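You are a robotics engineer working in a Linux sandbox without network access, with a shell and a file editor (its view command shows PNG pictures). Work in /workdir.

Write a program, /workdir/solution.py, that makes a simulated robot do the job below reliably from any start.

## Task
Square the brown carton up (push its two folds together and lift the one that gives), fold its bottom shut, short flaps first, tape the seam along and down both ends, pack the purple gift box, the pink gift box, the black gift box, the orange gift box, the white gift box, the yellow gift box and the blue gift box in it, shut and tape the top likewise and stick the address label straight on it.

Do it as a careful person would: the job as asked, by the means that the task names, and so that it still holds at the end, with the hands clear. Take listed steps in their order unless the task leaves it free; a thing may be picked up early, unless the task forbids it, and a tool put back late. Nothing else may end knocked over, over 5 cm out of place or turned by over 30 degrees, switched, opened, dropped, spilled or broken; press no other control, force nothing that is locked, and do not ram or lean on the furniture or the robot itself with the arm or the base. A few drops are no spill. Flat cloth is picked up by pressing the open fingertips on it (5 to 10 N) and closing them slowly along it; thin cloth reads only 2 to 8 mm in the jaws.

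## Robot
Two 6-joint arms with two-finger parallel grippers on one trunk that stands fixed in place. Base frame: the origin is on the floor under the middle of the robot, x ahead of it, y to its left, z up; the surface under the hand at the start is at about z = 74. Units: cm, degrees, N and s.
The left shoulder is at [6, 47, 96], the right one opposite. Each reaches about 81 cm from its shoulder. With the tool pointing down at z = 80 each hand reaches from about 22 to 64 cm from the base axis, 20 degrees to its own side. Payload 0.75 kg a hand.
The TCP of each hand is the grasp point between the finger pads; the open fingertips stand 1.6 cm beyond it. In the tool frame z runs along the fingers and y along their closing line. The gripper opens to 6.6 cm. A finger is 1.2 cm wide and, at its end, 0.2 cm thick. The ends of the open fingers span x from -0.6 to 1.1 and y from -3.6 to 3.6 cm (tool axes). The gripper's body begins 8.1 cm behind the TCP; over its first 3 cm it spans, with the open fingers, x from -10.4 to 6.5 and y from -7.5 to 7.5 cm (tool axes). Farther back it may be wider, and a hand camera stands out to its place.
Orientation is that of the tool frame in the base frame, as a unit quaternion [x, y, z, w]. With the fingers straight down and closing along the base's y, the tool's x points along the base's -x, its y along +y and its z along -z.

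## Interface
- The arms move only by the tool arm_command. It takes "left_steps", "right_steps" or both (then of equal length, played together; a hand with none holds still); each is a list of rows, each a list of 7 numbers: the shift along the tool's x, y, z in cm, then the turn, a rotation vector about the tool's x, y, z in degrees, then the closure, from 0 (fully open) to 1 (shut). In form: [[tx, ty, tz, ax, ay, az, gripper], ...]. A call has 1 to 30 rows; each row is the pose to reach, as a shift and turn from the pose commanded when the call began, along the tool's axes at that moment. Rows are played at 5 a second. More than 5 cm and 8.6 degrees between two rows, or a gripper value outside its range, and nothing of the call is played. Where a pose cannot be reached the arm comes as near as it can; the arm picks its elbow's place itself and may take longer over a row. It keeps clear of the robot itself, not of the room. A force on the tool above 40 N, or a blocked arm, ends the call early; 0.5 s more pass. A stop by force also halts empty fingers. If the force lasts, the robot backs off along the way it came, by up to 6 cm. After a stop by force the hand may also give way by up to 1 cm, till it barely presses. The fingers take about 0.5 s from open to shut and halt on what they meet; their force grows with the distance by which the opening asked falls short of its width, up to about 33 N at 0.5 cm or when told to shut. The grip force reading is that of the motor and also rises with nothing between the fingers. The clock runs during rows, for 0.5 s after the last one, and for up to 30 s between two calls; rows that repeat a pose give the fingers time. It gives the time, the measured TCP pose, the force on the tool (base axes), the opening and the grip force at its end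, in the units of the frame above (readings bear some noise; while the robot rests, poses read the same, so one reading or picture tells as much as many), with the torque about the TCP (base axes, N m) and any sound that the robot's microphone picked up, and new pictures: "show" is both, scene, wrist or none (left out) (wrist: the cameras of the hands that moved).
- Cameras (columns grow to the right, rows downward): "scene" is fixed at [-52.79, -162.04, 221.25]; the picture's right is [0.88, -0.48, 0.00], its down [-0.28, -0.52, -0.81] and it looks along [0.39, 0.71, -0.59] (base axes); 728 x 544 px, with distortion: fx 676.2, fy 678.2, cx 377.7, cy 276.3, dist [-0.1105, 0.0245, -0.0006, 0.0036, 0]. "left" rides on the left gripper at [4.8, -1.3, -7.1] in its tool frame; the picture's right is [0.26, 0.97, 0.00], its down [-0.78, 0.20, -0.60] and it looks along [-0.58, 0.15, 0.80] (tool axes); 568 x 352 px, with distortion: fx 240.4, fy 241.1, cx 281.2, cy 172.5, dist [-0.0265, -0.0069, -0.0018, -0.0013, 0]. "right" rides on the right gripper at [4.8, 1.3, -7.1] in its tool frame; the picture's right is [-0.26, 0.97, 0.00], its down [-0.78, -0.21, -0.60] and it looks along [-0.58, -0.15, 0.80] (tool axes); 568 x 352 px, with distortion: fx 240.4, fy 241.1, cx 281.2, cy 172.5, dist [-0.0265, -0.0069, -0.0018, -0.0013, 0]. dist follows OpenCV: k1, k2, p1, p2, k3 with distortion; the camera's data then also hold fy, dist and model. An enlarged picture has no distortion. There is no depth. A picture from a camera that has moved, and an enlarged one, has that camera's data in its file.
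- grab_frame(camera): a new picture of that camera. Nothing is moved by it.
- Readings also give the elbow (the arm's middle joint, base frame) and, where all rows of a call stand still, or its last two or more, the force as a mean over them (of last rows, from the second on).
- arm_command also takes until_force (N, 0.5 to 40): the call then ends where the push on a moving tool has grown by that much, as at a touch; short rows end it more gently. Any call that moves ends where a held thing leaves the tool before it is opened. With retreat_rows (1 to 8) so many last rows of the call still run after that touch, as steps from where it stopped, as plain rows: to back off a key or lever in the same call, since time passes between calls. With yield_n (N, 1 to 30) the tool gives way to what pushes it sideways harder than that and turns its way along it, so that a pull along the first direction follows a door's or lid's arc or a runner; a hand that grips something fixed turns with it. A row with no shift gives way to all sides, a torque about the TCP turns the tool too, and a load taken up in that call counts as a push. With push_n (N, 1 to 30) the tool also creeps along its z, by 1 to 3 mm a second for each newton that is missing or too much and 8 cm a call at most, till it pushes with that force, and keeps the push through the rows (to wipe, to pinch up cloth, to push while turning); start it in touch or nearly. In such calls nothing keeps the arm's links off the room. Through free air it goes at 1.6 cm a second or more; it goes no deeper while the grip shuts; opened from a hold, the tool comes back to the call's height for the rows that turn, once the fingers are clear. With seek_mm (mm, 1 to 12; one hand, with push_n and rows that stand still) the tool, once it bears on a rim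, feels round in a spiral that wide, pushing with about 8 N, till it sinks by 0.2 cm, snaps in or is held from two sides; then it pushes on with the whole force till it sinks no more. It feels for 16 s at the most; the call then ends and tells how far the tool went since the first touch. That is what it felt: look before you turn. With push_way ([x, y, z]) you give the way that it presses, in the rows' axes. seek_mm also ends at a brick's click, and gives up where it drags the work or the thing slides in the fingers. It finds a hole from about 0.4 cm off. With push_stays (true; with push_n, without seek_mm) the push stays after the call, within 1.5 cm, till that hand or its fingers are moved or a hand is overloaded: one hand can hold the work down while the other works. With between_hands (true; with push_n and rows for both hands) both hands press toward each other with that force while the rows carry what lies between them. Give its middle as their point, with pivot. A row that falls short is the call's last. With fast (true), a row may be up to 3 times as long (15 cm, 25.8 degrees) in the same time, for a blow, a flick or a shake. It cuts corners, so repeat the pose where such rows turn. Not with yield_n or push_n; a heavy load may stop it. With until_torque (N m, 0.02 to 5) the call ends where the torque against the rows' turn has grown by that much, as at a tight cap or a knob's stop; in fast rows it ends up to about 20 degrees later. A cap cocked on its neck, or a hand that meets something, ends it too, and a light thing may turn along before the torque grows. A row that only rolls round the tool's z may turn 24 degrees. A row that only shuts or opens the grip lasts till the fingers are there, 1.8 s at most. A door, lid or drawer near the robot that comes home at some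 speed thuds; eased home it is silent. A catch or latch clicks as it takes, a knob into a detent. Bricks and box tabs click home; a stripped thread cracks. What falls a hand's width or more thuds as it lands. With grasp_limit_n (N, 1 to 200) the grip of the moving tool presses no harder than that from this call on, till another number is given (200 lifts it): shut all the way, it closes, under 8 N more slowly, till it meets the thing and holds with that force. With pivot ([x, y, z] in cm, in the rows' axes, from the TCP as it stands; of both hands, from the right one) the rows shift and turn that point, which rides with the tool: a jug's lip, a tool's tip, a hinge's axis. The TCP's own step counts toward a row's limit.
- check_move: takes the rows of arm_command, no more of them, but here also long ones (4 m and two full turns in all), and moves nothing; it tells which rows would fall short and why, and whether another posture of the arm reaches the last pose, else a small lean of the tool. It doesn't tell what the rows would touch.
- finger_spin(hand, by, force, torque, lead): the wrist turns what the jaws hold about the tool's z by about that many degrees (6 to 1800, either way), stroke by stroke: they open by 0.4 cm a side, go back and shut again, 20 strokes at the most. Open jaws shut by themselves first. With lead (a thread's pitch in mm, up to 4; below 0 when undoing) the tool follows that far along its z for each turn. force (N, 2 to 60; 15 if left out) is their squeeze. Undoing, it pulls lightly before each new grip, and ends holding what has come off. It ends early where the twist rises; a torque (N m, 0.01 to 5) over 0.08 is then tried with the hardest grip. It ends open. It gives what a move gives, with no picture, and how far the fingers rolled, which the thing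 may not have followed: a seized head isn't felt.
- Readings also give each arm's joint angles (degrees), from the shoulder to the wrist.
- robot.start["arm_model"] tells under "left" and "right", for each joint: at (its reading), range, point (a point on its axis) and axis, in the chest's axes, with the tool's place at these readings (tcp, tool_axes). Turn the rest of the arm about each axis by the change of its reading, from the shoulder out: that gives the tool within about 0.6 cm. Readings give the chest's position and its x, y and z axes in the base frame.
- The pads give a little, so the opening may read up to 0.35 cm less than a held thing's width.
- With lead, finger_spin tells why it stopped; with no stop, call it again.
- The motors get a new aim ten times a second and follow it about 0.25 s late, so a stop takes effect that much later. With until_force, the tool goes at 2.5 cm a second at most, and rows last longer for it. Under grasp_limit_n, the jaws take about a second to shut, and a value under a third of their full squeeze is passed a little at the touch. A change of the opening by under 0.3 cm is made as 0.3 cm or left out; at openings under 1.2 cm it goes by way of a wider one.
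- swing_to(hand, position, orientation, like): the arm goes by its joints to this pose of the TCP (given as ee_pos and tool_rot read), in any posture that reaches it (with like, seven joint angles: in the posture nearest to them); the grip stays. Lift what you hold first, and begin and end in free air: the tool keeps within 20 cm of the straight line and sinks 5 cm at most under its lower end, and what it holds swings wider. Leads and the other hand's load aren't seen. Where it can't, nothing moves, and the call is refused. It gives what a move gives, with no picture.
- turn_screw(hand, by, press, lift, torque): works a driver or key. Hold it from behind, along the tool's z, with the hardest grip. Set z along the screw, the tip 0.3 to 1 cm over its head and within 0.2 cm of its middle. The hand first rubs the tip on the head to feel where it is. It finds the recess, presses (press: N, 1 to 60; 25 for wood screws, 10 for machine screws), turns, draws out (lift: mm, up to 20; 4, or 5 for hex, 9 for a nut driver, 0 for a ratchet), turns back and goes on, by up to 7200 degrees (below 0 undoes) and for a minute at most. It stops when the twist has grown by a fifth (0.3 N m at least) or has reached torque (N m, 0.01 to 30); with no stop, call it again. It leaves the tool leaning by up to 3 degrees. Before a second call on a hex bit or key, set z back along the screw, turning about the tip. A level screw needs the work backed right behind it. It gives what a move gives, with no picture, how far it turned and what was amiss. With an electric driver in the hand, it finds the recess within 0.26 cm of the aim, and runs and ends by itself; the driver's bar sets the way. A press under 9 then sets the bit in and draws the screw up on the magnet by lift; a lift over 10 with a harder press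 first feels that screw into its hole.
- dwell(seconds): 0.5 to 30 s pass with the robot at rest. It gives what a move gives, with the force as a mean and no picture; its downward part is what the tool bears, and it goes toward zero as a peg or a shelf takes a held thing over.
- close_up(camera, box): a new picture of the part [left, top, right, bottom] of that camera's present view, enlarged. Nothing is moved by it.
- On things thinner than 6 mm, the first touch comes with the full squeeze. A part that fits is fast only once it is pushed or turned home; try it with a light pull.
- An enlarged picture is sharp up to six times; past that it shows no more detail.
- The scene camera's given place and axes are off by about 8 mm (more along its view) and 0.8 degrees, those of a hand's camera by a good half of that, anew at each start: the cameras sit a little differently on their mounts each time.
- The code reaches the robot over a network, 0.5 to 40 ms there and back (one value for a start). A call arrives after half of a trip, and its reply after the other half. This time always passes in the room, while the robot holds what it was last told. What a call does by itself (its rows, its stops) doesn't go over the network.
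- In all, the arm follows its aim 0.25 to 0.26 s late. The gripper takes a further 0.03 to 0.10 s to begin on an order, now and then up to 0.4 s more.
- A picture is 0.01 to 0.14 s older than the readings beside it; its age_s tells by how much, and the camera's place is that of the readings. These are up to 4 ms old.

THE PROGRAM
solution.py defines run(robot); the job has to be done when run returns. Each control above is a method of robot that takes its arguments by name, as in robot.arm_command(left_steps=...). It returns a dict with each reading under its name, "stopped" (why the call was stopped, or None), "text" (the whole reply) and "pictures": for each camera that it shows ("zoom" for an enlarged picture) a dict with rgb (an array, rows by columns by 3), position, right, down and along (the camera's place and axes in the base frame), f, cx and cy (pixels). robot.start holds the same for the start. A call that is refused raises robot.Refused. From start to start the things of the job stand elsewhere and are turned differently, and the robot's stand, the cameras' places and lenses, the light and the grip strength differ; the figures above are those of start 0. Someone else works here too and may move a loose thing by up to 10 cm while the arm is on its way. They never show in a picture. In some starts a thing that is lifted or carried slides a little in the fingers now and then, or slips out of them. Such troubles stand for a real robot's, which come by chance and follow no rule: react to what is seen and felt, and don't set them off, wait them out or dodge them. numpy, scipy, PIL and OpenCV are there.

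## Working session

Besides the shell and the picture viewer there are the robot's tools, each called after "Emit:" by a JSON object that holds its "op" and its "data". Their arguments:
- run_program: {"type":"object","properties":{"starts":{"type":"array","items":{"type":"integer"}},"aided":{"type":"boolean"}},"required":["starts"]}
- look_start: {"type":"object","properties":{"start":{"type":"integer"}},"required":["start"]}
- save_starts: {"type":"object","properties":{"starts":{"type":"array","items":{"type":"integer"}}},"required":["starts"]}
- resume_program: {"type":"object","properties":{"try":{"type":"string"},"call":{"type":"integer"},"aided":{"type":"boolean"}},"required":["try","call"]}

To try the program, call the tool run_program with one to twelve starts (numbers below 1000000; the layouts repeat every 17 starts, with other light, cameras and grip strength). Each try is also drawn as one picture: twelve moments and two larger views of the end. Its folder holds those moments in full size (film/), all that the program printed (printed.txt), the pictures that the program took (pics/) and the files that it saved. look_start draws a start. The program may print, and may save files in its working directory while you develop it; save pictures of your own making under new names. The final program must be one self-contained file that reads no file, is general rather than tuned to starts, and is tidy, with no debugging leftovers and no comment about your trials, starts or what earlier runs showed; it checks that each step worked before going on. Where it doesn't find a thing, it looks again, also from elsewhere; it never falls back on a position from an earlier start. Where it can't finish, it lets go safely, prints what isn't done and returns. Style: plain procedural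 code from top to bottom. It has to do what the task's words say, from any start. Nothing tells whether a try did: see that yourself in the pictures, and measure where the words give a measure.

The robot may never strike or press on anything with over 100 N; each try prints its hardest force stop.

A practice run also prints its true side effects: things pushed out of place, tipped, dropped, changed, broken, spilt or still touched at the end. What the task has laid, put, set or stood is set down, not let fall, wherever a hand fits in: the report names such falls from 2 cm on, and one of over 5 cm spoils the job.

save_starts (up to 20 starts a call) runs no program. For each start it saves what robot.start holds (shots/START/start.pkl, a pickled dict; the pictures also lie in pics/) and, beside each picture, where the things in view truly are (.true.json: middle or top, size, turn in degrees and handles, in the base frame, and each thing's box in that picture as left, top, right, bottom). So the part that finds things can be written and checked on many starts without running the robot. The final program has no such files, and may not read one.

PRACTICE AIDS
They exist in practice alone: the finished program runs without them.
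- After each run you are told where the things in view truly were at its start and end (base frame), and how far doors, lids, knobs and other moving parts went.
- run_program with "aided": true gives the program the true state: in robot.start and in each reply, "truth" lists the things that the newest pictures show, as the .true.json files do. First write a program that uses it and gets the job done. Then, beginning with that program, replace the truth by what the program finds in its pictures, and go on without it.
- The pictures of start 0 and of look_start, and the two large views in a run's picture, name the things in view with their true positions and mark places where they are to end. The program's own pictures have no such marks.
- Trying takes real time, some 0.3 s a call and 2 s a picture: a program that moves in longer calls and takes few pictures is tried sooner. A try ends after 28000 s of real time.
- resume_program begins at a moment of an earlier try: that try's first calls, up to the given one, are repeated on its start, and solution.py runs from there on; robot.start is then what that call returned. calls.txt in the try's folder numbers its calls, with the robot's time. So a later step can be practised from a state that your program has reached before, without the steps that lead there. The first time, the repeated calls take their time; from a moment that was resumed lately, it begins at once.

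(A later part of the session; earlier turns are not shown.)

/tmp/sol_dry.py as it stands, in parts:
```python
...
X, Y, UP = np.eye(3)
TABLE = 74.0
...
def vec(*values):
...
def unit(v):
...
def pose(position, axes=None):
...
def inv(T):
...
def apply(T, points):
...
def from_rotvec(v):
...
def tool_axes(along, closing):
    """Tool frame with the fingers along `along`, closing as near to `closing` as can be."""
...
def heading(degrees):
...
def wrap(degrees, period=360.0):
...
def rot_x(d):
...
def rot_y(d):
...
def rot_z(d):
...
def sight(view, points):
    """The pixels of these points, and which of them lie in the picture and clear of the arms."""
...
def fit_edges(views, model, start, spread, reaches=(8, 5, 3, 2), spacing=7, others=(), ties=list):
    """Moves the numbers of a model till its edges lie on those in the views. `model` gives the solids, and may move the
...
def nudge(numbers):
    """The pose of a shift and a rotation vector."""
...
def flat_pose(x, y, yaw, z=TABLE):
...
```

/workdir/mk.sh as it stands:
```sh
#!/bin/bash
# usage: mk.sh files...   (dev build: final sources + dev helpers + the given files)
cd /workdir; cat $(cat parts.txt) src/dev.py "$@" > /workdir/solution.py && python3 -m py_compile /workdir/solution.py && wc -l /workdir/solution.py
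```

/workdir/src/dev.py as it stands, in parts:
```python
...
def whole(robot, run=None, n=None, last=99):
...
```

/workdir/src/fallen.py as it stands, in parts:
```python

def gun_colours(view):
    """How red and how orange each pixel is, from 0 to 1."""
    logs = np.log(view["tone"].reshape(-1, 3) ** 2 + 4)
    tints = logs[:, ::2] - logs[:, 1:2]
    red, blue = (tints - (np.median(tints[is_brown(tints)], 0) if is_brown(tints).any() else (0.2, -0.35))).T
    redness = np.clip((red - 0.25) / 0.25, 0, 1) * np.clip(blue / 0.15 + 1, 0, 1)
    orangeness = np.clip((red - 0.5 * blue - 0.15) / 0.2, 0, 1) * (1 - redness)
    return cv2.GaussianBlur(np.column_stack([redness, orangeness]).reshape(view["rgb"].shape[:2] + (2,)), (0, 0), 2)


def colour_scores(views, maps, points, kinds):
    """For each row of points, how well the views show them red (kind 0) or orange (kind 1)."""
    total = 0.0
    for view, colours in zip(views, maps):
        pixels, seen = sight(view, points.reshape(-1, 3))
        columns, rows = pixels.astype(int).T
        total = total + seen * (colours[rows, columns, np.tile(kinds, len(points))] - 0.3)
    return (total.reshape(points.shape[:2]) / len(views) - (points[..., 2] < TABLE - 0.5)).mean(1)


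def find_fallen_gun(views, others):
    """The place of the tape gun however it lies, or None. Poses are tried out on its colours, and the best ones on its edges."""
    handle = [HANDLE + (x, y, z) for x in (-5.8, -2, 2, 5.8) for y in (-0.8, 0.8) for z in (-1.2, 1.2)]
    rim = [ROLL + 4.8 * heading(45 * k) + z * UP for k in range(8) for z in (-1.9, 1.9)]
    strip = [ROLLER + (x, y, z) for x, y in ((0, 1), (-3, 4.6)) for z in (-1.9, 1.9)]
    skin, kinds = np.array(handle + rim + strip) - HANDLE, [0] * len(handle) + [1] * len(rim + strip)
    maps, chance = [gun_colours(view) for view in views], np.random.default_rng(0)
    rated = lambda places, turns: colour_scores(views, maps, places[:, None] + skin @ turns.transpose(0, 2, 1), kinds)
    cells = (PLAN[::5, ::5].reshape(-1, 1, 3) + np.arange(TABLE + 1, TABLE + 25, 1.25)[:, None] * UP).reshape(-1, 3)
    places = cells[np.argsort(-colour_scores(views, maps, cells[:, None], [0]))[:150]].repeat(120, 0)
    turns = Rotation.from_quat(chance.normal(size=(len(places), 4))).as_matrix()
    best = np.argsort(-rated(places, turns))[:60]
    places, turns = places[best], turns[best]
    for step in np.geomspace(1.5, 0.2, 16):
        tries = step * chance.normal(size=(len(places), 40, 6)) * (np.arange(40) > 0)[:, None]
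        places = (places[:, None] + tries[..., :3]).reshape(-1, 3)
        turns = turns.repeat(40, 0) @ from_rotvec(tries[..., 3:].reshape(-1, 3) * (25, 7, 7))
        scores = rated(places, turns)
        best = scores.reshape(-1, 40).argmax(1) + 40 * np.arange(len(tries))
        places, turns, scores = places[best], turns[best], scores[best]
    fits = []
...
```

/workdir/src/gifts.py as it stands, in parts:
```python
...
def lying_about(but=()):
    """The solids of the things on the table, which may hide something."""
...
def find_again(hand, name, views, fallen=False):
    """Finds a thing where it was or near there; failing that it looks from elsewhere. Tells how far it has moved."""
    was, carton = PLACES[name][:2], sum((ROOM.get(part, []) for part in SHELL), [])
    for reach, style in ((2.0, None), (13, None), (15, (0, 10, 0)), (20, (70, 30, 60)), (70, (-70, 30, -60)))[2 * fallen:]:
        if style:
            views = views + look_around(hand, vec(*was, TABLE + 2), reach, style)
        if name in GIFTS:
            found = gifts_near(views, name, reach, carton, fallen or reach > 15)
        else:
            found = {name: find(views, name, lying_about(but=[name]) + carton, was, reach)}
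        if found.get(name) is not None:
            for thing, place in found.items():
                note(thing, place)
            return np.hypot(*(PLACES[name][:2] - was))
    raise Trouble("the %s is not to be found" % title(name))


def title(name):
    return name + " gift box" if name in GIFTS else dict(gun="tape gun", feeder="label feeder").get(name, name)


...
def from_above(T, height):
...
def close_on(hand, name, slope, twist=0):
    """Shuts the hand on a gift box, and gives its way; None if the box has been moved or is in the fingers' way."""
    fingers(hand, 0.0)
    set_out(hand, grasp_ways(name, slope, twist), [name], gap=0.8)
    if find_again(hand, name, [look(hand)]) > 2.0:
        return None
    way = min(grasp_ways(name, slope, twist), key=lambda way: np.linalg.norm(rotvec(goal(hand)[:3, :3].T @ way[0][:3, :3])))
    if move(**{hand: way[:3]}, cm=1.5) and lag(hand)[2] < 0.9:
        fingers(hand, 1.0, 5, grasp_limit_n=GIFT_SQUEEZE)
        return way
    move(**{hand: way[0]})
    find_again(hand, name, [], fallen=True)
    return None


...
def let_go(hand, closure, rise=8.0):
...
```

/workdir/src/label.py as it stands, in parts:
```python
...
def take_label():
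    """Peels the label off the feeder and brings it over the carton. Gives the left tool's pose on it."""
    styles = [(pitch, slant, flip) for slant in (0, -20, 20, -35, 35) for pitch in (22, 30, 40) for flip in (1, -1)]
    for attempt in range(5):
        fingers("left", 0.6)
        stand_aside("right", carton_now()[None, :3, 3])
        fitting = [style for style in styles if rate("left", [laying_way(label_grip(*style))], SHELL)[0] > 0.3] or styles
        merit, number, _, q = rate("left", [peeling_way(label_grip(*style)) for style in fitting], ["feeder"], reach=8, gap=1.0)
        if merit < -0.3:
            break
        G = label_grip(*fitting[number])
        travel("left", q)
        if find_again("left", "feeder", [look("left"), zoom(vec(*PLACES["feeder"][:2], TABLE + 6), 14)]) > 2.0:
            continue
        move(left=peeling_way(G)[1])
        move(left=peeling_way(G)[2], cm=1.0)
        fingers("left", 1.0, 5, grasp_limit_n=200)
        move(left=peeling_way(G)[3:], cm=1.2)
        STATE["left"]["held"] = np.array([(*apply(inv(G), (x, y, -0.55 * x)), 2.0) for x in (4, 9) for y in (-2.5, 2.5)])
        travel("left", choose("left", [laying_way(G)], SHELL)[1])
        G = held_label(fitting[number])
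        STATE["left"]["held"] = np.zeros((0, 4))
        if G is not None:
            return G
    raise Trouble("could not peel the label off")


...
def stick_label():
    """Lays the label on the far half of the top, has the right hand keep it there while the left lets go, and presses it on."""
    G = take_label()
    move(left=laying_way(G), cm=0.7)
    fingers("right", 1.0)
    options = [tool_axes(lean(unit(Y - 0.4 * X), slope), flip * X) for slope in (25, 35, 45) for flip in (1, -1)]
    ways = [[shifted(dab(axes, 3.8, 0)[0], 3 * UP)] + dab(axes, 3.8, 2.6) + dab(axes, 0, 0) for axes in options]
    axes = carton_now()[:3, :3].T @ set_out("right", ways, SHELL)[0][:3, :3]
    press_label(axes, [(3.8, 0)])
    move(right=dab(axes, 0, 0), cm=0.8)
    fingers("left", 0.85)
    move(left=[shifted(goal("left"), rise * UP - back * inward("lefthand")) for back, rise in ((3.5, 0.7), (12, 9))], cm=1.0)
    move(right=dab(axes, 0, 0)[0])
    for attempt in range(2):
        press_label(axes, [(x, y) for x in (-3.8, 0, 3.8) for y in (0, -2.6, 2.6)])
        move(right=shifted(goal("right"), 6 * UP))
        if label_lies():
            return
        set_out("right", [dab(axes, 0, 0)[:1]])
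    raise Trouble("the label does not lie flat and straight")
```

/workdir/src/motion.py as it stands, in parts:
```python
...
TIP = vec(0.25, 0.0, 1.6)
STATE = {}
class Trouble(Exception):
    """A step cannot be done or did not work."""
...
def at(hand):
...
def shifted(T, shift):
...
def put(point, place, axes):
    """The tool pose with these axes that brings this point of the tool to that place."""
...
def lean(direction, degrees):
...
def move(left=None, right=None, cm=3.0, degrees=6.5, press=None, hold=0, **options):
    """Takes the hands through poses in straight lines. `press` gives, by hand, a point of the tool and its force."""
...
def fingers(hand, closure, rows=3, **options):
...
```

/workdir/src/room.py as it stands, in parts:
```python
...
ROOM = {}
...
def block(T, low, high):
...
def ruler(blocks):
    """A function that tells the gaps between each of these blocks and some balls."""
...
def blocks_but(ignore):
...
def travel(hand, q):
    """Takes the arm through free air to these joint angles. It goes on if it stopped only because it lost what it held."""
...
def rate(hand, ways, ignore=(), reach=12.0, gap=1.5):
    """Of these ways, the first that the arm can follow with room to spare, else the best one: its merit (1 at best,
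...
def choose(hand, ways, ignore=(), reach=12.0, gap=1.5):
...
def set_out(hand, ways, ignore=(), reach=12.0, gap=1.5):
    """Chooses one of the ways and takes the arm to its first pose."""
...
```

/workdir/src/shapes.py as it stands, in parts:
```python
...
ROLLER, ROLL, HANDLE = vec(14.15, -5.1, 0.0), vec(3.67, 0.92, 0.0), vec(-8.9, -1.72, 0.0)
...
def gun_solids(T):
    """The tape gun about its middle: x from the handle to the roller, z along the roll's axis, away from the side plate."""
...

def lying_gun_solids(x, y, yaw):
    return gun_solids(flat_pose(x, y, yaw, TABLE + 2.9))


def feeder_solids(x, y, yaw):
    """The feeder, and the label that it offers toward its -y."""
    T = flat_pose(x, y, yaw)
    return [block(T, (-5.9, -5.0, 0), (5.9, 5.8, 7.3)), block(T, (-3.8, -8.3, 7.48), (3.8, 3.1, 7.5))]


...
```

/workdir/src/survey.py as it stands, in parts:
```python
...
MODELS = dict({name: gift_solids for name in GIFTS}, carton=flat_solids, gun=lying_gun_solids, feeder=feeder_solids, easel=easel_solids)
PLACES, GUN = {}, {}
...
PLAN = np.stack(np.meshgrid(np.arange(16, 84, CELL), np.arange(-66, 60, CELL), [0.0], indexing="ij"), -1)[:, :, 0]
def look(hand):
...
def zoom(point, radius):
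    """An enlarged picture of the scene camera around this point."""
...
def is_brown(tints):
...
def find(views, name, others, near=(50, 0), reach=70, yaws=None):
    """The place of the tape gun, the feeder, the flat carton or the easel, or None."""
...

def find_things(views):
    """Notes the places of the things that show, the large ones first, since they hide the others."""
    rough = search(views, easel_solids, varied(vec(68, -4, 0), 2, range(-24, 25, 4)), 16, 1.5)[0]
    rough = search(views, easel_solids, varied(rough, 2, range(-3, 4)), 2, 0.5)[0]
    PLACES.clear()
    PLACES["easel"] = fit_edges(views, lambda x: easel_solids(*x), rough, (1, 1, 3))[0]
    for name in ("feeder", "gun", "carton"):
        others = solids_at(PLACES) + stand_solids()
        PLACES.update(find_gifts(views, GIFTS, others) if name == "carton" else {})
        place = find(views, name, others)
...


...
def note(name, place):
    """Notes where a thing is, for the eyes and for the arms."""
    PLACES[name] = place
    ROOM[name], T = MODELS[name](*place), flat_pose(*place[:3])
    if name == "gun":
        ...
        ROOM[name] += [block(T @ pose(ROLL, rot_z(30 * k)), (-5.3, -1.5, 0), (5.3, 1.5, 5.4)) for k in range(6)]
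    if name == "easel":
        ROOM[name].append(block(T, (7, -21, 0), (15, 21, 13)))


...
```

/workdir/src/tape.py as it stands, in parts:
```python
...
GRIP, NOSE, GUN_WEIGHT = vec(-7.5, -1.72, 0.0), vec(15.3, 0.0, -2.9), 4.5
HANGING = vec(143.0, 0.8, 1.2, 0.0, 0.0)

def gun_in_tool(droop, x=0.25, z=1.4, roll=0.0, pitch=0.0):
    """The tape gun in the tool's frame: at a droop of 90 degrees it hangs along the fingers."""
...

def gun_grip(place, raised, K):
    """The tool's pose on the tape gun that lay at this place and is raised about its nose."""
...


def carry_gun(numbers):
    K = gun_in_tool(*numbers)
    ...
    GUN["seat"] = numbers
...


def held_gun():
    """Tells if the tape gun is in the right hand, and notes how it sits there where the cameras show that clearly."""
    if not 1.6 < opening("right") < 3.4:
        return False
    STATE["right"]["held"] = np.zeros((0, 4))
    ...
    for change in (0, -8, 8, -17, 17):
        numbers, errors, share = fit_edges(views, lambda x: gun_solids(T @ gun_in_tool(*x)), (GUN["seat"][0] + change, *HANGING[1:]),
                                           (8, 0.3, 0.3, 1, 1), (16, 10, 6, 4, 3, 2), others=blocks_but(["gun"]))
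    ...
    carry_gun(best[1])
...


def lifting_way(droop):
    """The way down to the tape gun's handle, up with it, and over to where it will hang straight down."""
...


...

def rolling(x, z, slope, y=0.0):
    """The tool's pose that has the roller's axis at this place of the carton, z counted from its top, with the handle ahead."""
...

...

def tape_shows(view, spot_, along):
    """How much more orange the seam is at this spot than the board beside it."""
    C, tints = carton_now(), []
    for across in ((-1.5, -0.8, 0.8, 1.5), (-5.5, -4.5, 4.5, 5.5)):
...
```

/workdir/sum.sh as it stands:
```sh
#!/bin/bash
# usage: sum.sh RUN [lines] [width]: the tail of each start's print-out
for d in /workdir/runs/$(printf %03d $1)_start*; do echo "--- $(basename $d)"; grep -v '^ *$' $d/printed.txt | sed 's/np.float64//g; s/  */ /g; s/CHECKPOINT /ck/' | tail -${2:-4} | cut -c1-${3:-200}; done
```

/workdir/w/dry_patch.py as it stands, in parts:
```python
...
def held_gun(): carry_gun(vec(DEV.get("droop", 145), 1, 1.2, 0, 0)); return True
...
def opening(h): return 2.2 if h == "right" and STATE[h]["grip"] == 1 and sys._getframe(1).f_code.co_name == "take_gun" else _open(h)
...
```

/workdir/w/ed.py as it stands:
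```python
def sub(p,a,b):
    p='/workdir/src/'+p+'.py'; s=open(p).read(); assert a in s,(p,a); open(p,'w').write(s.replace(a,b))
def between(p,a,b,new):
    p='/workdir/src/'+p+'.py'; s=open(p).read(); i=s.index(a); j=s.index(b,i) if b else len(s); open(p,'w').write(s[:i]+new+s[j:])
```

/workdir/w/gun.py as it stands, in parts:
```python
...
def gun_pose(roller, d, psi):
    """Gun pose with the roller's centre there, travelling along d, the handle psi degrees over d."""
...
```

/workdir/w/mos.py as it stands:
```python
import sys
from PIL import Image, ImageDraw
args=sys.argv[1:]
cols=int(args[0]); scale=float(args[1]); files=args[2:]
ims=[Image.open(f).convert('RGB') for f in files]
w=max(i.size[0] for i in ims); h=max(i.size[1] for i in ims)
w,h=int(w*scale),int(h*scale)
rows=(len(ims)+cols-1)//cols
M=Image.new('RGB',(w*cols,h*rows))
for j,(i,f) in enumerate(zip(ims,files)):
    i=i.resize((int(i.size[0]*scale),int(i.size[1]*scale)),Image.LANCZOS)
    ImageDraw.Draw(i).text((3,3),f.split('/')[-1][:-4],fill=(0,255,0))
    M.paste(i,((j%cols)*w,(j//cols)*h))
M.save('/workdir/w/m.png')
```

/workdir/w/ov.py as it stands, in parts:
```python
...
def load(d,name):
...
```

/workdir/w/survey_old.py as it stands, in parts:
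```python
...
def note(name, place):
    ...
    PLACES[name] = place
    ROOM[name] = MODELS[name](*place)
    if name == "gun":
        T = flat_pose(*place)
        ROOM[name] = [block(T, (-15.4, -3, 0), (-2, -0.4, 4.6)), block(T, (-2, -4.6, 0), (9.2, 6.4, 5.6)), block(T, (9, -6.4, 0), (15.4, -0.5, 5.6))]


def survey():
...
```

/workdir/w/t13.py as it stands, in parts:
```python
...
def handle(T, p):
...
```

View /workdir/w/m.png

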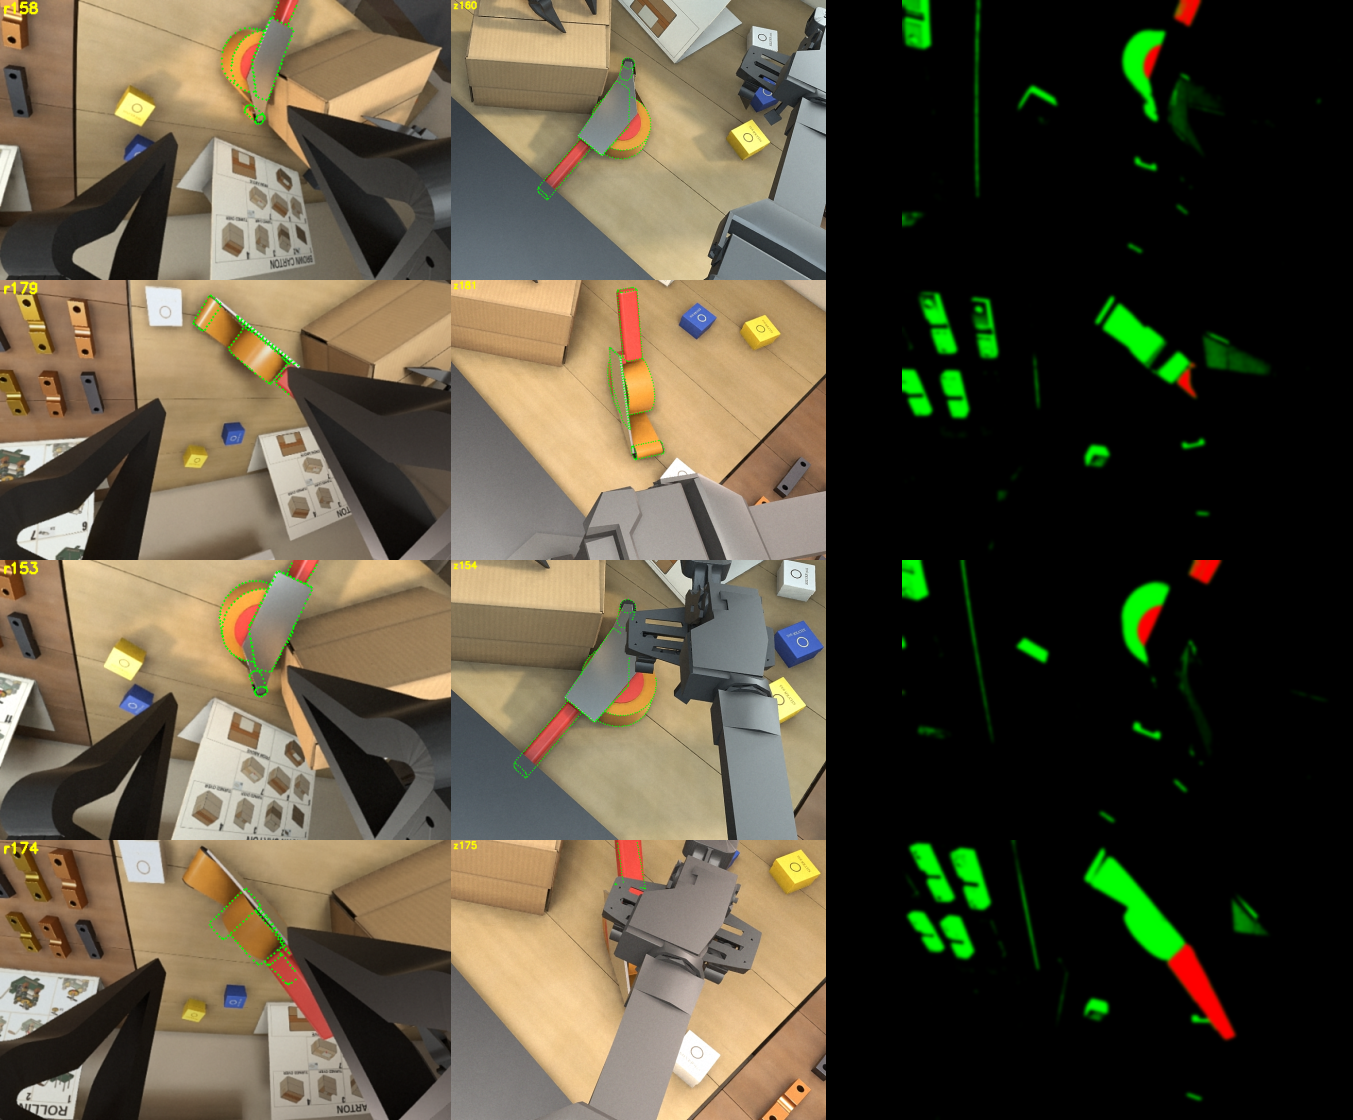

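```bash
cd /workdir; rm src/fallen.py; cat > /tmp/ed2.py <<'E'
import sys; sys.path.insert(0,'/workdir/w')
from ed import *
between('shapes','def lying_gun_solids','def feeder_solids','''def gun_pose(x, y, yaw, pitch=0.0, roll=0.0, rise=0.0):
    """The middle of the tape gun. It belongs on its side plate; the last three numbers tell how it lies after a fall."""
    return flat_pose(x, y, yaw, TABLE + 2.9 + rise) @ pose((0, 0, 0), rot_y(pitch) @ rot_x(roll))


def lying_gun_solids(*place):
    return gun_solids(gun_pose(*place))


''')
sub('survey','def find_things(views):','''def gun_colours(view):
    """How red and how orange each pixel is, from 0 to 1."""
    logs = np.log(view["tone"].reshape(-1, 3) ** 2 + 4)
    tints = logs[:, ::2] - logs[:, 1:2]
    red, blue = (tints - (np.median(tints[is_brown(tints)], 0) if is_brown(tints).any() else (0.2, -0.35))).T
    redness = np.clip((red - 0.25) / 0.25, 0, 1) * np.clip(blue / 0.15 + 1, 0, 1)
    orangeness = np.clip((red - 0.5 * blue - 0.15) / 0.2, 0, 1) * (1 - redness)
    return cv2.GaussianBlur(np.column_stack([redness, orangeness]).reshape(view["rgb"].shape[:2] + (2,)), (0, 0), 2)


def colour_scores(views, maps, points, kinds):
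    """For each row of points, how well the views show them red (kind 0) or orange (kind 1)."""
    total = 0.0
    for view, colours in zip(views, maps):
        pixels, seen = sight(view, points.reshape(-1, 3))
        columns, rows = pixels.astype(int).T
        total = total + seen * (colours[rows, columns, np.tile(kinds, len(points))] - 0.3)
    return (total.reshape(points.shape[:2]) / len(views) - (points[..., 2] < TABLE - 0.5)).mean(1)


def gun_by_colour(views, maps, handles, lie):
    """The two poses of the tape gun that suit its colours best, beginning from this lie with its handle at one of these places."""
    red = [HANDLE + (x, y, z) for x in (-5.8, -2, 2, 5.8) for y in (-0.8, 0.8) for z in (-1.2, 1.2)]
    rim = [ROLL + 4.8 * heading(angle) + z * UP for angle in (30, 60, 90, 120, 150, 250, 290) for z in (-1.9, 1.9)]
    orange = rim + [ROLLER + (x, y, z) for x, y in ((0, 1), (-3, 4.6)) for z in (-1.9, 1.9)]
    skin, kinds, chance = np.array(red + orange) - HANDLE, [0] * len(red) + [1] * len(orange), np.random.default_rng(0)
    rated = lambda places, turns: colour_scores(views, maps, places[:, None] + skin @ turns.transpose(0, 2, 1), kinds)
    places, turns = handles.repeat(30, 0), np.array([gun_pose(0, 0, 12 * k, *lie)[:3, :3] for k in range(30)] * len(handles))
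    best = np.argsort(-rated(places, turns))[:12]
    for step in np.geomspace(1.5, 0.2, 14):
        tries = step * chance.normal(size=(12, 40, 6)) * (np.arange(40) > 0)[:, None]
        places = (places[best, None] + tries[..., :3]).reshape(-1, 3)
        turns = turns[best].repeat(40, 0) @ from_rotvec(tries[..., 3:].reshape(-1, 3) * (8, 4, 4))
        scores = rated(places, turns)
        best = scores.reshape(-1, 40).argmax(1) + 40 * np.arange(12)
    return [pose(places[k], turns[k]) @ pose(-HANDLE) for k in best[np.argsort(-scores[best])[:2]]]


def find_fallen_gun(views, others):
    """The place of the tape gun, however it has come to lie, or None."""
    maps, fits = [gun_colours(view) for view in views], []
    cells = (PLAN[::5, ::5].reshape(-1, 1, 3) + np.arange(TABLE + 1, TABLE + 25, 1.25)[:, None] * UP).reshape(-1, 3)
    handles = cells[np.argsort(-colour_scores(views, maps, cells[:, None], [0]))[:300]]
    for lie in ((0, 0), (0, 180), (3, 90), (50, -90), (-20, -90)):
        for G in gun_by_colour(views, maps, handles, lie):
            numbers, _, share = fit_edges(views, lambda x: gun_solids(G @ nudge(x)), np.zeros(6), (1, 1, 1, 12, 6, 6), (12, 8, 5, 3, 2), others=others)
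            fits.append((share, G @ nudge(numbers)))
    share, G = max(fits, key=lambda fit: fit[0])
    place = vec(*G[:2, 3], *Rotation.from_matrix(G[:3, :3]).as_euler("ZYX", degrees=True), G[2, 3] - TABLE - 2.9)
    print("fallen", place.round(1), np.round([fit[0] for fit in fits], 2))
    return None if share < 0.5 else place[:3] if (np.abs(place[3:]) < (6, 10, 1.2)).all() else place


def find_things(views):''')
between('survey','''    ROOM[name], T = MODELS''','''    if name == "easel"''','''    ROOM[name] = MODELS[name](*place)
    if name == "gun":
        G = gun_pose(*place)
        ROOM[name] = [block(G, (-15.4, -3, -2.9), (-2, -0.4, 1.7)), block(G, (9, -6.4, -2.9), (15.4, -0.5, 2.7))]
        ROOM[name] += [block(G @ pose(ROLL, rot_z(30 * k)), (-5.3, -1.5, -2.9), (5.3, 1.5, 2.5)) for k in range(6)]
''')
sub('survey','ROOM[name].append(block(T, (7','ROOM[name].append(block(flat_pose(*place), (7')
sub('gifts','''        else:
            found = {name: find(views''','''        elif name == "gun" and (fallen or reach > 15):
            found = {name: find_fallen_gun(views, lying_about(but=[name]) + carton) if reach > 15 else None}
        else:
            found = {name: find(views''')
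sub('gifts','''def title(name):''','''def still_there(hand, name, views):
    """Looks once more at a thing that the hand is poised over, and tells if it has stayed within 2 cm of its place."""
    poised = STATE[hand]["q"]
    if find_again(hand, name, views) > 2.0:
        return False
    if STATE[hand]["q"] is not poised:
        travel(hand, poised)
    return True


def title(name):''')
sub('gifts','''    if find_again(hand, name, [look(hand)]) > 2.0:
        return None''','''    if not still_there(hand, name, [look(hand)]):
        return None''')
sub('label','''        if find_again("left", "feeder", [look("left"), zoom(vec(*PLACES["feeder"][:2], TABLE + 6), 14)]) > 2.0:''','''        if not still_there("left", "feeder", [look("left"), zoom(vec(*PLACES["feeder"][:2], TABLE + 6), 14)]):''')
between('tape','def gun_grip(','def carry_gun','''def gun_grip(raised, K):
    """The tool's pose on the tape gun at its home, raised about its nose."""
    return gun_pose(*GUN["home"]) @ pose(NOSE, rot_y(raised)) @ pose(-NOSE) @ inv(K)


def holds_gun():
    return 1.6 < opening("right") < 3.4


''')
sub('tape','''    if not 1.6 < opening("right") < 3.4:
        return False''','''    if not holds_gun():
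        return False''')
between('tape','def lifting_way','def rolling(','''def lifting_way(slope, droop):
    """The way down to the tape gun's handle, up with it, and over to where it will hang straight down at this droop."""
    G = gun_pose(*PLACES["gun"])
    T = G @ inv(gun_in_tool(slope if G[2, 2] > 0 else 180 - slope))
    high, hanging = T[:3, 3] + 22.8 * UP + G[:3, 0] * (8, 8, 0), tool_axes(np.cross(G[:3, 1], UP), G[:3, 1] * (1, 1, 0))
    return from_above(T, 8) + [pose(high, T[:3, :3]), pose(high, hanging @ gun_in_tool(droop)[:3, :3].T)]


def gun_at_home():
    place = PLACES["gun"]
    return len(place) == 3 and np.hypot(*(place - GUN["home"])[:2]) < 3.5 and abs(wrap(place[2] - GUN["home"][2])) < 20


def lift_gun(droop):
    """Takes the tape gun by its handle, and lets it swing round in the fingers to this droop. Tells if it hangs there."""
    fingers("right", 0.0)
    slopes, at_home = (20, 10, 0, 35, -15, 50), gun_at_home()
    merit, number, way, q = rate("right", [lifting_way(slope, droop) for slope in slopes], ["gun"], reach=25, gap=0.8)
    if merit < -1.0:
        raise Trouble("the tape gun is out of reach")
    travel("right", q)
    if len(PLACES["gun"]) == 3 and not still_there("right", "gun", [look("right"), zoom(vec(*PLACES["gun"][:2], TABLE), 20)]):
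        GUN["home"] = PLACES["gun"] if at_home and len(PLACES["gun"]) == 3 else GUN["home"]
        return False
    way = lifting_way(slopes[number], droop)
    move(right=[shifted(way[1], 3 * UP), way[1]], cm=1.5)
    fingers("right", 1.0, 5, grasp_limit_n=200)
    STATE["right"]["halted"], GUN["seat"] = way[1], vec(droop + 4, *HANGING)
    del ROOM["gun"], PLACES["gun"]
    if holds_gun() and move(right=way[2:], cm=2.0):
        fingers("right", 1.0, 8, grasp_limit_n=10)
        fingers("right", 1.0, 6, grasp_limit_n=200)
        if held_gun():
            return True
    put_gun_back()
    return False


def put_gun_back():
    """Stands the tape gun on its nose and lays it down, letting it swing back in the fingers. If it is lost, it is looked for."""
    if held_gun():
        seat, lying = GUN["seat"], lambda slope: vec(slope, *GUN["seat"][1:3], 0, 0)
        ways = [[gun_grip(raised * t, gun_in_tool(*(t * seat + (1 - t) * lying(slope)))) for t in np.linspace(1, 0, 8)]
                for raised in (70, 60) for slope in (20, 5, 35)]
        STATE["right"]["held"] = np.zeros((0, 4))
        way, q = choose("right", [[shifted(way[0], 5 * UP)] + way for way in ways], gap=0.8)
        carry_gun(seat)
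        travel("right", q)
        if holds_gun() and move(right=way[1], cm=1.5):
            STATE["right"]["load"] = None
            move(right=way[2:], cm=1.5)
    kept = holds_gun()
    let_go("right", 0.0, 8.0 * (at("right")[2, 3] < TABLE + 22))
    note("gun", GUN["home"] if kept else vec(*STATE["right"]["halted"][:2, 3], 0))
    find_again("right", "gun", [look("right"), zoom(vec(*PLACES["gun"][:2], TABLE), 22)], fallen=not kept)


def lay_gun_over():
    """Pushes the tape gun over where it stands on its roll: onto its side plate, unless the other side has more room."""
    G, options = gun_pose(*PLACES["gun"]), []
    fingers("right", 1.0)
    for side in (1, -1):
        push, top = -side * unit(G[:3, 2] * (1, 1, 0)), apply(G, ROLL) + 2.5 * UP
        landing = np.array([(*(apply(G, point) + 8.3 * push)[:2], TABLE + 3, radius) for point, radius in ((ROLL, 5.0), (HANDLE, 3.0), (ROLLER, 2.0))])
        ways = [[put(TIP, top + far * push + high * UP, tool_axes(lean(push, slope), flip * np.cross(push, UP))) for far, high in ((-6, 8), (-5.5, 0), (2.5, 0), (-1, 8))]
                for slope in (0, 20, -15, 40) for flip in (1, -1)]
        room = ruler(blocks_but(("gun", "table")))(landing).min()
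        options.append((min(rate("right", ways, ["gun"])[0], 0.5) + min(room, 0) / 5 + 0.1 * side, ways))
    move(right=set_out("right", max(options, key=lambda option: option[0])[1], ["gun"])[1:], cm=0.8)
    find_again("right", "gun", [], fallen=True)


def bring_gun_home():
    """Sees to it that the tape gun lies on its side plate, where it belongs."""
    for attempt in range(6):
        if gun_at_home() or attempt > 2 and len(PLACES["gun"]) == 3:
            return
        if abs(gun_pose(*PLACES["gun"])[2, 2]) < 0.6:
            lay_gun_over()
        elif lift_gun(86):
            put_gun_back()
    raise Trouble("could not lay the tape gun back in its place")


def take_gun():
    for attempt in range(5):
        bring_gun_home()
        if lift_gun(139):
            return
    raise Trouble("could not pick up the tape gun")


''')
sub('tape','HANGING = vec(143.0, 0.8, 1.2, 0.0, 0.0)','HANGING = vec(0.8, 1.2, 0.0, 0.0)')
sub('tape','*HANGING[1:])','*HANGING)')
between('tape','''    for attempt in range(2):
        if not gun_at_home''','''

def tape_shows''','''    bring_gun_home()
''')
E
python3 /tmp/ed2.py; ./mk.sh; cat > /tmp/f.py <<'E'
import sys,time; sys.path.insert(0,'/workdir/w')
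from ov import *
ims=[]
for d,names in (("113_start101","r153 z154 r156 r158 z160"),("113_start113","r174 z175 r177 r179 z181"),("113_start101","r153 z154"),("113_start113","r171 z172 r174 z175"),("113_start113","r154 z155")):
    vs=[load(d,n) for n in names.split()]
    t=time.time(); G=S.find_fallen_gun(vs, S.blocks_but(["gun"])); print(time.time()-t)
E
python3 /tmp/f.py; grep -n "gun_grip\|gun_at_home" src/*.py | grep -v motion
```

```text
2603 /workdir/solution.py
fallen [  14.3  -21.2 -178.3   -6.5   -1.7    1.1] [0.84 0.9  0.71 0.71 0.26 0.17 0.18 0.18 0.51 0.18]
3.8508174419403076
fallen [  42.7  -26.9 -118.2   47.8  -88.9    5.6] [0.25 0.24 0.28 0.29 0.38 0.43 0.69 0.49 0.3  0.33]
3.5110244750976562
fallen [  14.2  -21.  -179.6    1.   -17.1   -0.3] [0.89 0.91 0.72 0.72 0.72 0.15 0.19 0.17 0.3  0.21]
1.6755647659301758
fallen [  44.1  -27.3 -116.6   44.1  -69.6    4.9] [0.24 0.22 0.2  0.2  0.42 0.39 0.55 0.52 0.34 0.4 ]
2.7889320850372314
fallen [ 39.1 -32.3   7.7  -0.    0.6  -0.1] [0.85 0.85 0.16 0.17 0.25 0.27 0.   0.2  0.18 0.14]
1.6225008964538574
src/tape.py:14:def gun_grip(raised, K):
src/tape.py:56:def gun_at_home():
src/tape.py:64:    slopes, at_home = (20, 10, 0, 35, -15, 50), gun_at_home()
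src/tape.py:90:        ways = [[gun_grip(raised * t, gun_in_tool(*(t * seat + (1 - t) * lying(slope)))) for t in np.linspace(1, 0, 8)]
src/tape.py:123:        if gun_at_home() or attempt > 2 and len(PLACES["gun"]) == 3:
```

```bash
cd /workdir; cat > /tmp/ed3.py <<'E'
import sys; sys.path.insert(0,'/workdir/w')
from ed import *
sub('survey','"""The two poses of the tape gun that suit its colours best, beginning from this lie with its handle at one of these places."""','"""The two poses of the tape gun that suit its colours best, with their scores; the search begins from this lie and these places of the handle."""')
sub('survey','return [pose(places[k], turns[k]) @ pose(-HANDLE) for k','return [(pose(places[k], turns[k]) @ pose(-HANDLE), scores[k]) for k')
sub('survey','* (8, 4, 4))','* (12, 5, 5))')
between('survey','''        for G in gun_by_colour''','''    place = vec(*G[:2, 3]''','''        for G, score in gun_by_colour(views, maps, handles, lie):
            for _ in range(2):
                numbers, _, share = fit_edges(views, lambda x: gun_solids(G @ nudge(x)), np.zeros(6), (1, 1, 1, 15, 6, 6), (12, 7, 4, 2), others=others)
                G = G @ nudge(numbers)
            fits.append((share, score, G))
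    share, score, G = max(fits, key=lambda fit: fit[0] + 3 * fit[1])
''')
sub('survey','np.round([fit[0] for fit in fits], 2))','" ".join("%.2f/%.2f" % fit[:2] for fit in sorted(fits, key=lambda fit: -fit[0] - 3 * fit[1])[:4]))')
sub('survey','None if share < 0.5 else','None if share < 0.5 or score < 0.1 else')
E
python3 /tmp/ed3.py; ./mk.sh; python3 /tmp/f.py
```

```text
2605 /workdir/solution.py
fallen [ 33.3 -20.9  -0.3  -3.5 178.9  -0.1] 0.71/0.25 0.71/0.25 0.71/0.24 0.71/0.24
4.57084059715271
fallen [  42.6  -26.8 -118.6   47.8  -90.9    5.6] 0.73/0.32 0.72/0.32 0.46/0.33 0.48/0.30
4.618407487869263
fallen [ 33.3 -20.9  -0.3  -3.4 178.8  -0.1] 0.73/0.25 0.73/0.25 0.73/0.23 0.47/0.24
1.9324967861175537
fallen [  46.   -26.2 -134.3  -16.3  -75.8    1.7] 0.45/0.34 0.42/0.35 0.42/0.35 0.41/0.34
3.24478816986084
fallen [ 39.1 -32.3   7.7   0.1   0.4  -0.1] 0.86/0.18 0.85/0.18 0.28/0.17 0.25/0.17
1.9104785919189453
```

```bash
cd /workdir; cat > w/e66.py <<'E'

def trial(robot):
    s = os.getcwd().split("start")[-1]
    whole(robot, 113, {"101": 133, "113": 150}[s], 6)
    print(PLACES["gun"].round(1), GUN["home"].round(1))
E
./mk.sh w/e66.py
```

```text
2610 /workdir/solution.py
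```

Emit:
{"op": "resume_program", "data": {"try": "113_start101", "call": 133, "aided": true}}

```text
start 101: the program ran to its end; ended at 321 s after 44 calls; force stops 1, the hardest at 40 N; side effects: none; picture: runs/114_start101/film.png
truly, at the start (base frame, cm): brown carton middle [41.7, 14.0, 74.2], turned -99.0 degrees; purple gift box middle [33.9, 35.4, 75.9], turned 133.0 degrees; brown carton inside top [37.3, 14.7, 82.8], turned -99.0 degrees; pink gift box middle [23.8, 7.2, 75.9], turned -96.0 degrees; black gift box middle [44.5, 51.4, 75.9], turned -22.0 degrees; orange gift box middle [29.5, 48.3, 75.9], turned -25.0 degrees; white gift box middle [72.1, -32.2, 75.9], turned 28.0 degrees; yellow gift box middle [51.0, -40.5, 75.9], turned 69.0 degrees; blue gift box middle [61.6, -37.9, 75.9], turned 155.0 degrees; address label middle [62.4, 30.8, 81.5], turned -97.0 degrees; brown carton back wall middle [39.0, -2.8, 75.2], turned to 178.0 degrees (shut 90.0, open 0.0); brown carton back bottom flap middle [29.7, -1.2, 75.2], turned to 0.0 degrees (shut 90.0, open 0.0); red tape gun middle [37.6, -24.3, 76.9], turned -1.0 degrees; brown carton back top flap middle [48.2, -4.3, 75.2], turned to 0.0 degrees (shut 90.0, open 0.0); brown carton left wall middle [42.3, 17.4, 74.9], turned to 2.0 degrees (shut 90.0, open 0.0); brown carton left bottom flap middle [33.4, 18.9, 74.9], turned to 0.0 degrees (shut 90.0, open 0.0)
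truly, at the end (base frame, cm): brown carton middle [28.8, -5.0, 87.6], turned -53.0 degrees; purple gift box middle [33.9, 35.4, 75.9], turned 133.0 degrees; brown carton inside top [35.8, 0.2, 92.1], turned -53.0 degrees; pink gift box middle [53.2, 44.1, 75.9], turned 87.0 degrees; black gift box middle [44.5, 51.4, 75.9], turned -22.0 degrees; orange gift box middle [29.5, 48.3, 75.9], turned -25.0 degrees; white gift box middle [72.1, -32.2, 75.9], turned 28.0 degrees; yellow gift box middle [51.0, -40.5, 75.9], turned 69.0 degrees; blue gift box middle [61.6, -37.9, 75.9], turned 155.0 degrees; address label middle [62.4, 30.8, 81.5], turned -97.0 degrees; tall bronze bearing middle [41.2, -57.0, 75.3], turned -90.0 degrees; red tape gun middle [33.1, -17.7, 78.8], turned 3.0 degrees; dark bearing cap middle [52.7, -57.5, 74.9], turned -87.0 degrees; brown carton right wall middle [43.3, -9.8, 87.6], turned to 87.7 degrees (shut 90.0, open 0.0); low brass bearing middle [41.2, -63.0, 74.8], turned -87.0 degrees; brown carton right bottom flap middle [40.8, -6.3, 91.7], turned to 98.2 degrees (shut 90.0, open 0.0)
truly, parts that move: brown carton back wall turns from 90 (shut) to 0 (open) degrees: 178 at the start, 45 to 178 on the way, 92.2 at the end; brown carton back bottom flap turns from 90 (shut) to 0 (open) degrees: 0 at the start, -4.4 to 90.6 on the way, 61.3 at the end; brown carton back top flap turns from 90 (shut) to 0 (open) degrees: 0 at the start, 0 to 3.8 on the way, 0.2 at the end; brown carton left wall turns from 90 (shut) to 0 (open) degrees: 2 at the start, 2 to 135 on the way, 87.7 at the end; brown carton left bottom flap turns from 90 (shut) to 0 (open) degrees: 0 at the start, 0 to 162.3 on the way, 97.9 at the end; brown carton left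 top flap turns from 90 (shut) to 0 (open) degrees: 0 at the start, 0 to 0 on the way, -0 at the end; brown carton front bottom flap turns from 90 (shut) to 0 (open) degrees: 0 at the start, -1.5 to 90.6 on the way, 57.7 at the end; brown carton front top flap turns from 90 (shut) to 0 (open) degrees: 0 at the start, 0 to 1.9 on the way, 1.9 at the end
```

Emit:
{"op": "resume_program", "data": {"try": "113_start113", "call": 150, "aided": true}}

```text
start 113: the program ran to its end; ended at 451 s after 124 calls; force stops 1, the hardest at 40 N; side effects: none; picture: runs/115_start113/film.png
truly, at the start (base frame, cm): brown carton middle [35.0, 11.6, 74.2], turned -68.0 degrees; purple gift box middle [38.9, 48.1, 75.9], turned -180.0 degrees; brown carton inside top [30.8, 10.0, 82.8], turned -68.0 degrees; pink gift box middle [26.5, 36.0, 75.9], turned -167.0 degrees; black gift box middle [54.3, 16.5, 75.9], turned 94.0 degrees; orange gift box middle [37.5, 36.9, 75.9], turned -27.0 degrees; white gift box middle [36.2, -45.2, 75.9], turned -84.0 degrees; yellow gift box middle [72.6, -36.1, 75.9], turned 73.0 degrees; blue gift box middle [65.0, -26.1, 75.9], turned -179.0 degrees; address label middle [50.6, 34.7, 81.5], turned -83.0 degrees; brown carton back bottom flap middle [32.5, -7.6, 75.2], turned to 0.0 degrees (shut 90.0, open 0.0); brown carton left top flap middle [42.1, 18.2, 74.9], turned to 0.0 degrees (shut 90.0, open 0.0); brown carton back wall middle [41.2, -4.2, 75.2], turned to 178.0 degrees (shut 90.0, open 0.0); label feeder middle [53.2, 35.0, 77.7], turned -83.0 degrees; brown carton left wall middle [33.7, 14.9, 74.9], turned to 2.0 degrees (shut 90.0, open 0.0); brown carton front top flap middle [43.7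, 15.0, 74.2], turned to 0.0 degrees (shut 90.0, open 0.0)
truly, at the end (base frame, cm): brown carton middle [29.2, -6.3, 87.6], turned -49.0 degrees; purple gift box middle [38.9, 48.1, 75.9], turned -180.0 degrees; brown carton inside top [35.8, -0.6, 92.1], turned -49.0 degrees; pink gift box middle [26.5, 36.0, 75.9], turned -167.0 degrees; black gift box middle [51.5, 50.4, 75.9], turned -86.0 degrees; orange gift box middle [37.5, 36.9, 75.9], turned -27.0 degrees; white gift box middle [36.2, -45.2, 75.9], turned -84.0 degrees; yellow gift box middle [72.6, -36.1, 75.9], turned 73.0 degrees; blue gift box middle [65.0, -26.1, 75.9], turned -178.0 degrees; address label middle [50.6, 34.7, 81.5], turned -83.0 degrees; brown carton left bottom flap middle [30.7, 5.1, 91.7], turned to 97.9 degrees (shut 90.0, open 0.0); brown carton right wall middle [44.0, -10.0, 87.6], turned to 88.0 degrees (shut 90.0, open 0.0); brown carton left wall middle [28.0, 8.4, 87.6], turned to 88.0 degrees (shut 90.0, open 0.0); brown carton right bottom flap middle [41.3, -6.7, 91.7], turned to 98.5 degrees (shut 90.0, open 0.0); brown carton back bottom flap middle [39.4, 1.8, 92.7], turned to 90.4 degrees (shut 90.0, open 0.0); red tape gun middle [41.5, -31.2, 76.9], turned 8.0 degrees
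truly, parts that move: brown carton back bottom flap turns from 90 (shut) to 0 (open) degrees: 0 at the start, -4.9 to 90.6 on the way, 90.4 at the end; brown carton left top flap turns from 90 (shut) to 0 (open) degrees: 0 at the start, 0 to 0.2 on the way, 0.2 at the end; brown carton back wall turns from 90 (shut) to 0 (open) degrees: 178 at the start, 45 to 178 on the way, 92 at the end; brown carton left wall turns from 90 (shut) to 0 (open) degrees: 2 at the start, 2 to 135 on the way, 88 at the end; brown carton front top flap turns from 90 (shut) to 0 (open) degrees: 0 at the start, -0.3 to 1.2 on the way, 1.2 at the end; brown carton left bottom flap turns from 90 (shut) to 0 (open) degrees: 0 at the start, 0 to 162.9 on the way, 97.9 at the end; brown carton front bottom flap turns from 90 (shut) to 0 (open) degrees: 0 at the start, -1.5 to 90.5 on the way, 90.4 at the end; brown carton back top flap turns from 90 (shut) to 0 (open) degrees: 0 at the start, 0 to 3.6 on the way, 0.5 at the end
```

```bash
cd /workdir; ./sum.sh 114 20; ./sum.sh 115 30; cd runs/114_start101; python3 /workdir/w/mos.py 3 0.7 $(ls *1[4-9][0-9].png | sort -k1.2 | tail -6)
```

```text
--- 114_start101
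stopped: stopped in row 15 (right hand): the held thing left the tool; the commanded pose is now the measured one
fallen [ 33.4 -20.8 -19.7 -3.8 -76.2 2.7] 0.54/0.37 0.53/0.36 0.52/0.37 0.52/0.37
fallen [ 33.6 -17.3 4. -21.3 -84. 1.8] 0.65/0.37 0.64/0.37 0.64/0.31 0.46/0.37
TROUBLE 170 the right hand cannot get there ['whole', 'tape_shut', 'tape_seam', 'take_gun', 'bring_gun_home', 'lay_gun_over', 'set_out', 'choose']
ck170
--- 115_start113
gun [143. 0.8 1.2 0. -0.1] 8.0 1.0
163 swing_to stopped stopped (right hand): the held thing left the tool; the commanded pose is now the measured one
stopped: stopped (right hand): the held thing left the tool; the commanded pose is now the measured one
fallen [ 51.2 -25.7 -159.5 -3.4 177.5 -0.2] 0.61/0.22 0.61/0.22 0.60/0.22 0.21/0.17
gun [88.5 0.8 1.1 -0.1 0.6] 1.0 0.35
gun [88.2 0.8 1.1 -0.1 0.5] 1.1 0.33
gun [142.7 0.8 1.2 0. -0. ] 3.1 1.0
gun [139.7 1.1 0.9 0.1 1. ] 0.4 0.67
gun [140. 0.8 1.2 0. 0. ] 7.3 0.0
glance [ 36.2 -0.9 -51.2 1.1 89.8 89.9 97.4 98.1] 0.68
glance [ 36.1 -1. -51.7 0.9 94.2 88.6 97.4 100. ] 0.69
glance [ 36.1 -1. -51.4 1.1 88.5 91.4 97.4 99.5] 0.64
gun [140.8 1.2 1.5 0.3 0. ] 0.2 0.62
gun [141.7 1. 1. -0.4 -0.4] 0.4 0.3
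gun [141.7 1.3 1. -1. -8.1] 0.3 0.42
inspect [ 36.3 -1.3 -49.9 1.6 92.6 90.6 97.7 99.7] [(0.71)]
tape [0.55 0.55 0.56 0.56 0.56 0.55 0.56 0.56 0.43 0. 0.27 0. ]
tape [0.55 0.55 0.56 0.56 0.56 0.55 0.56 0.56 0.43 0.26 0.27 0. ]
tape [0.55 0.55 0.56 0.56 0.56 0.55 0.56 0.56 0.43 0.26 0.27 0.46]
== 5 tape_shut t=450 ck273
ALL DONE
[ 41.6 -31.6 7.7] [ 39.1 -32.2 7.8]
```

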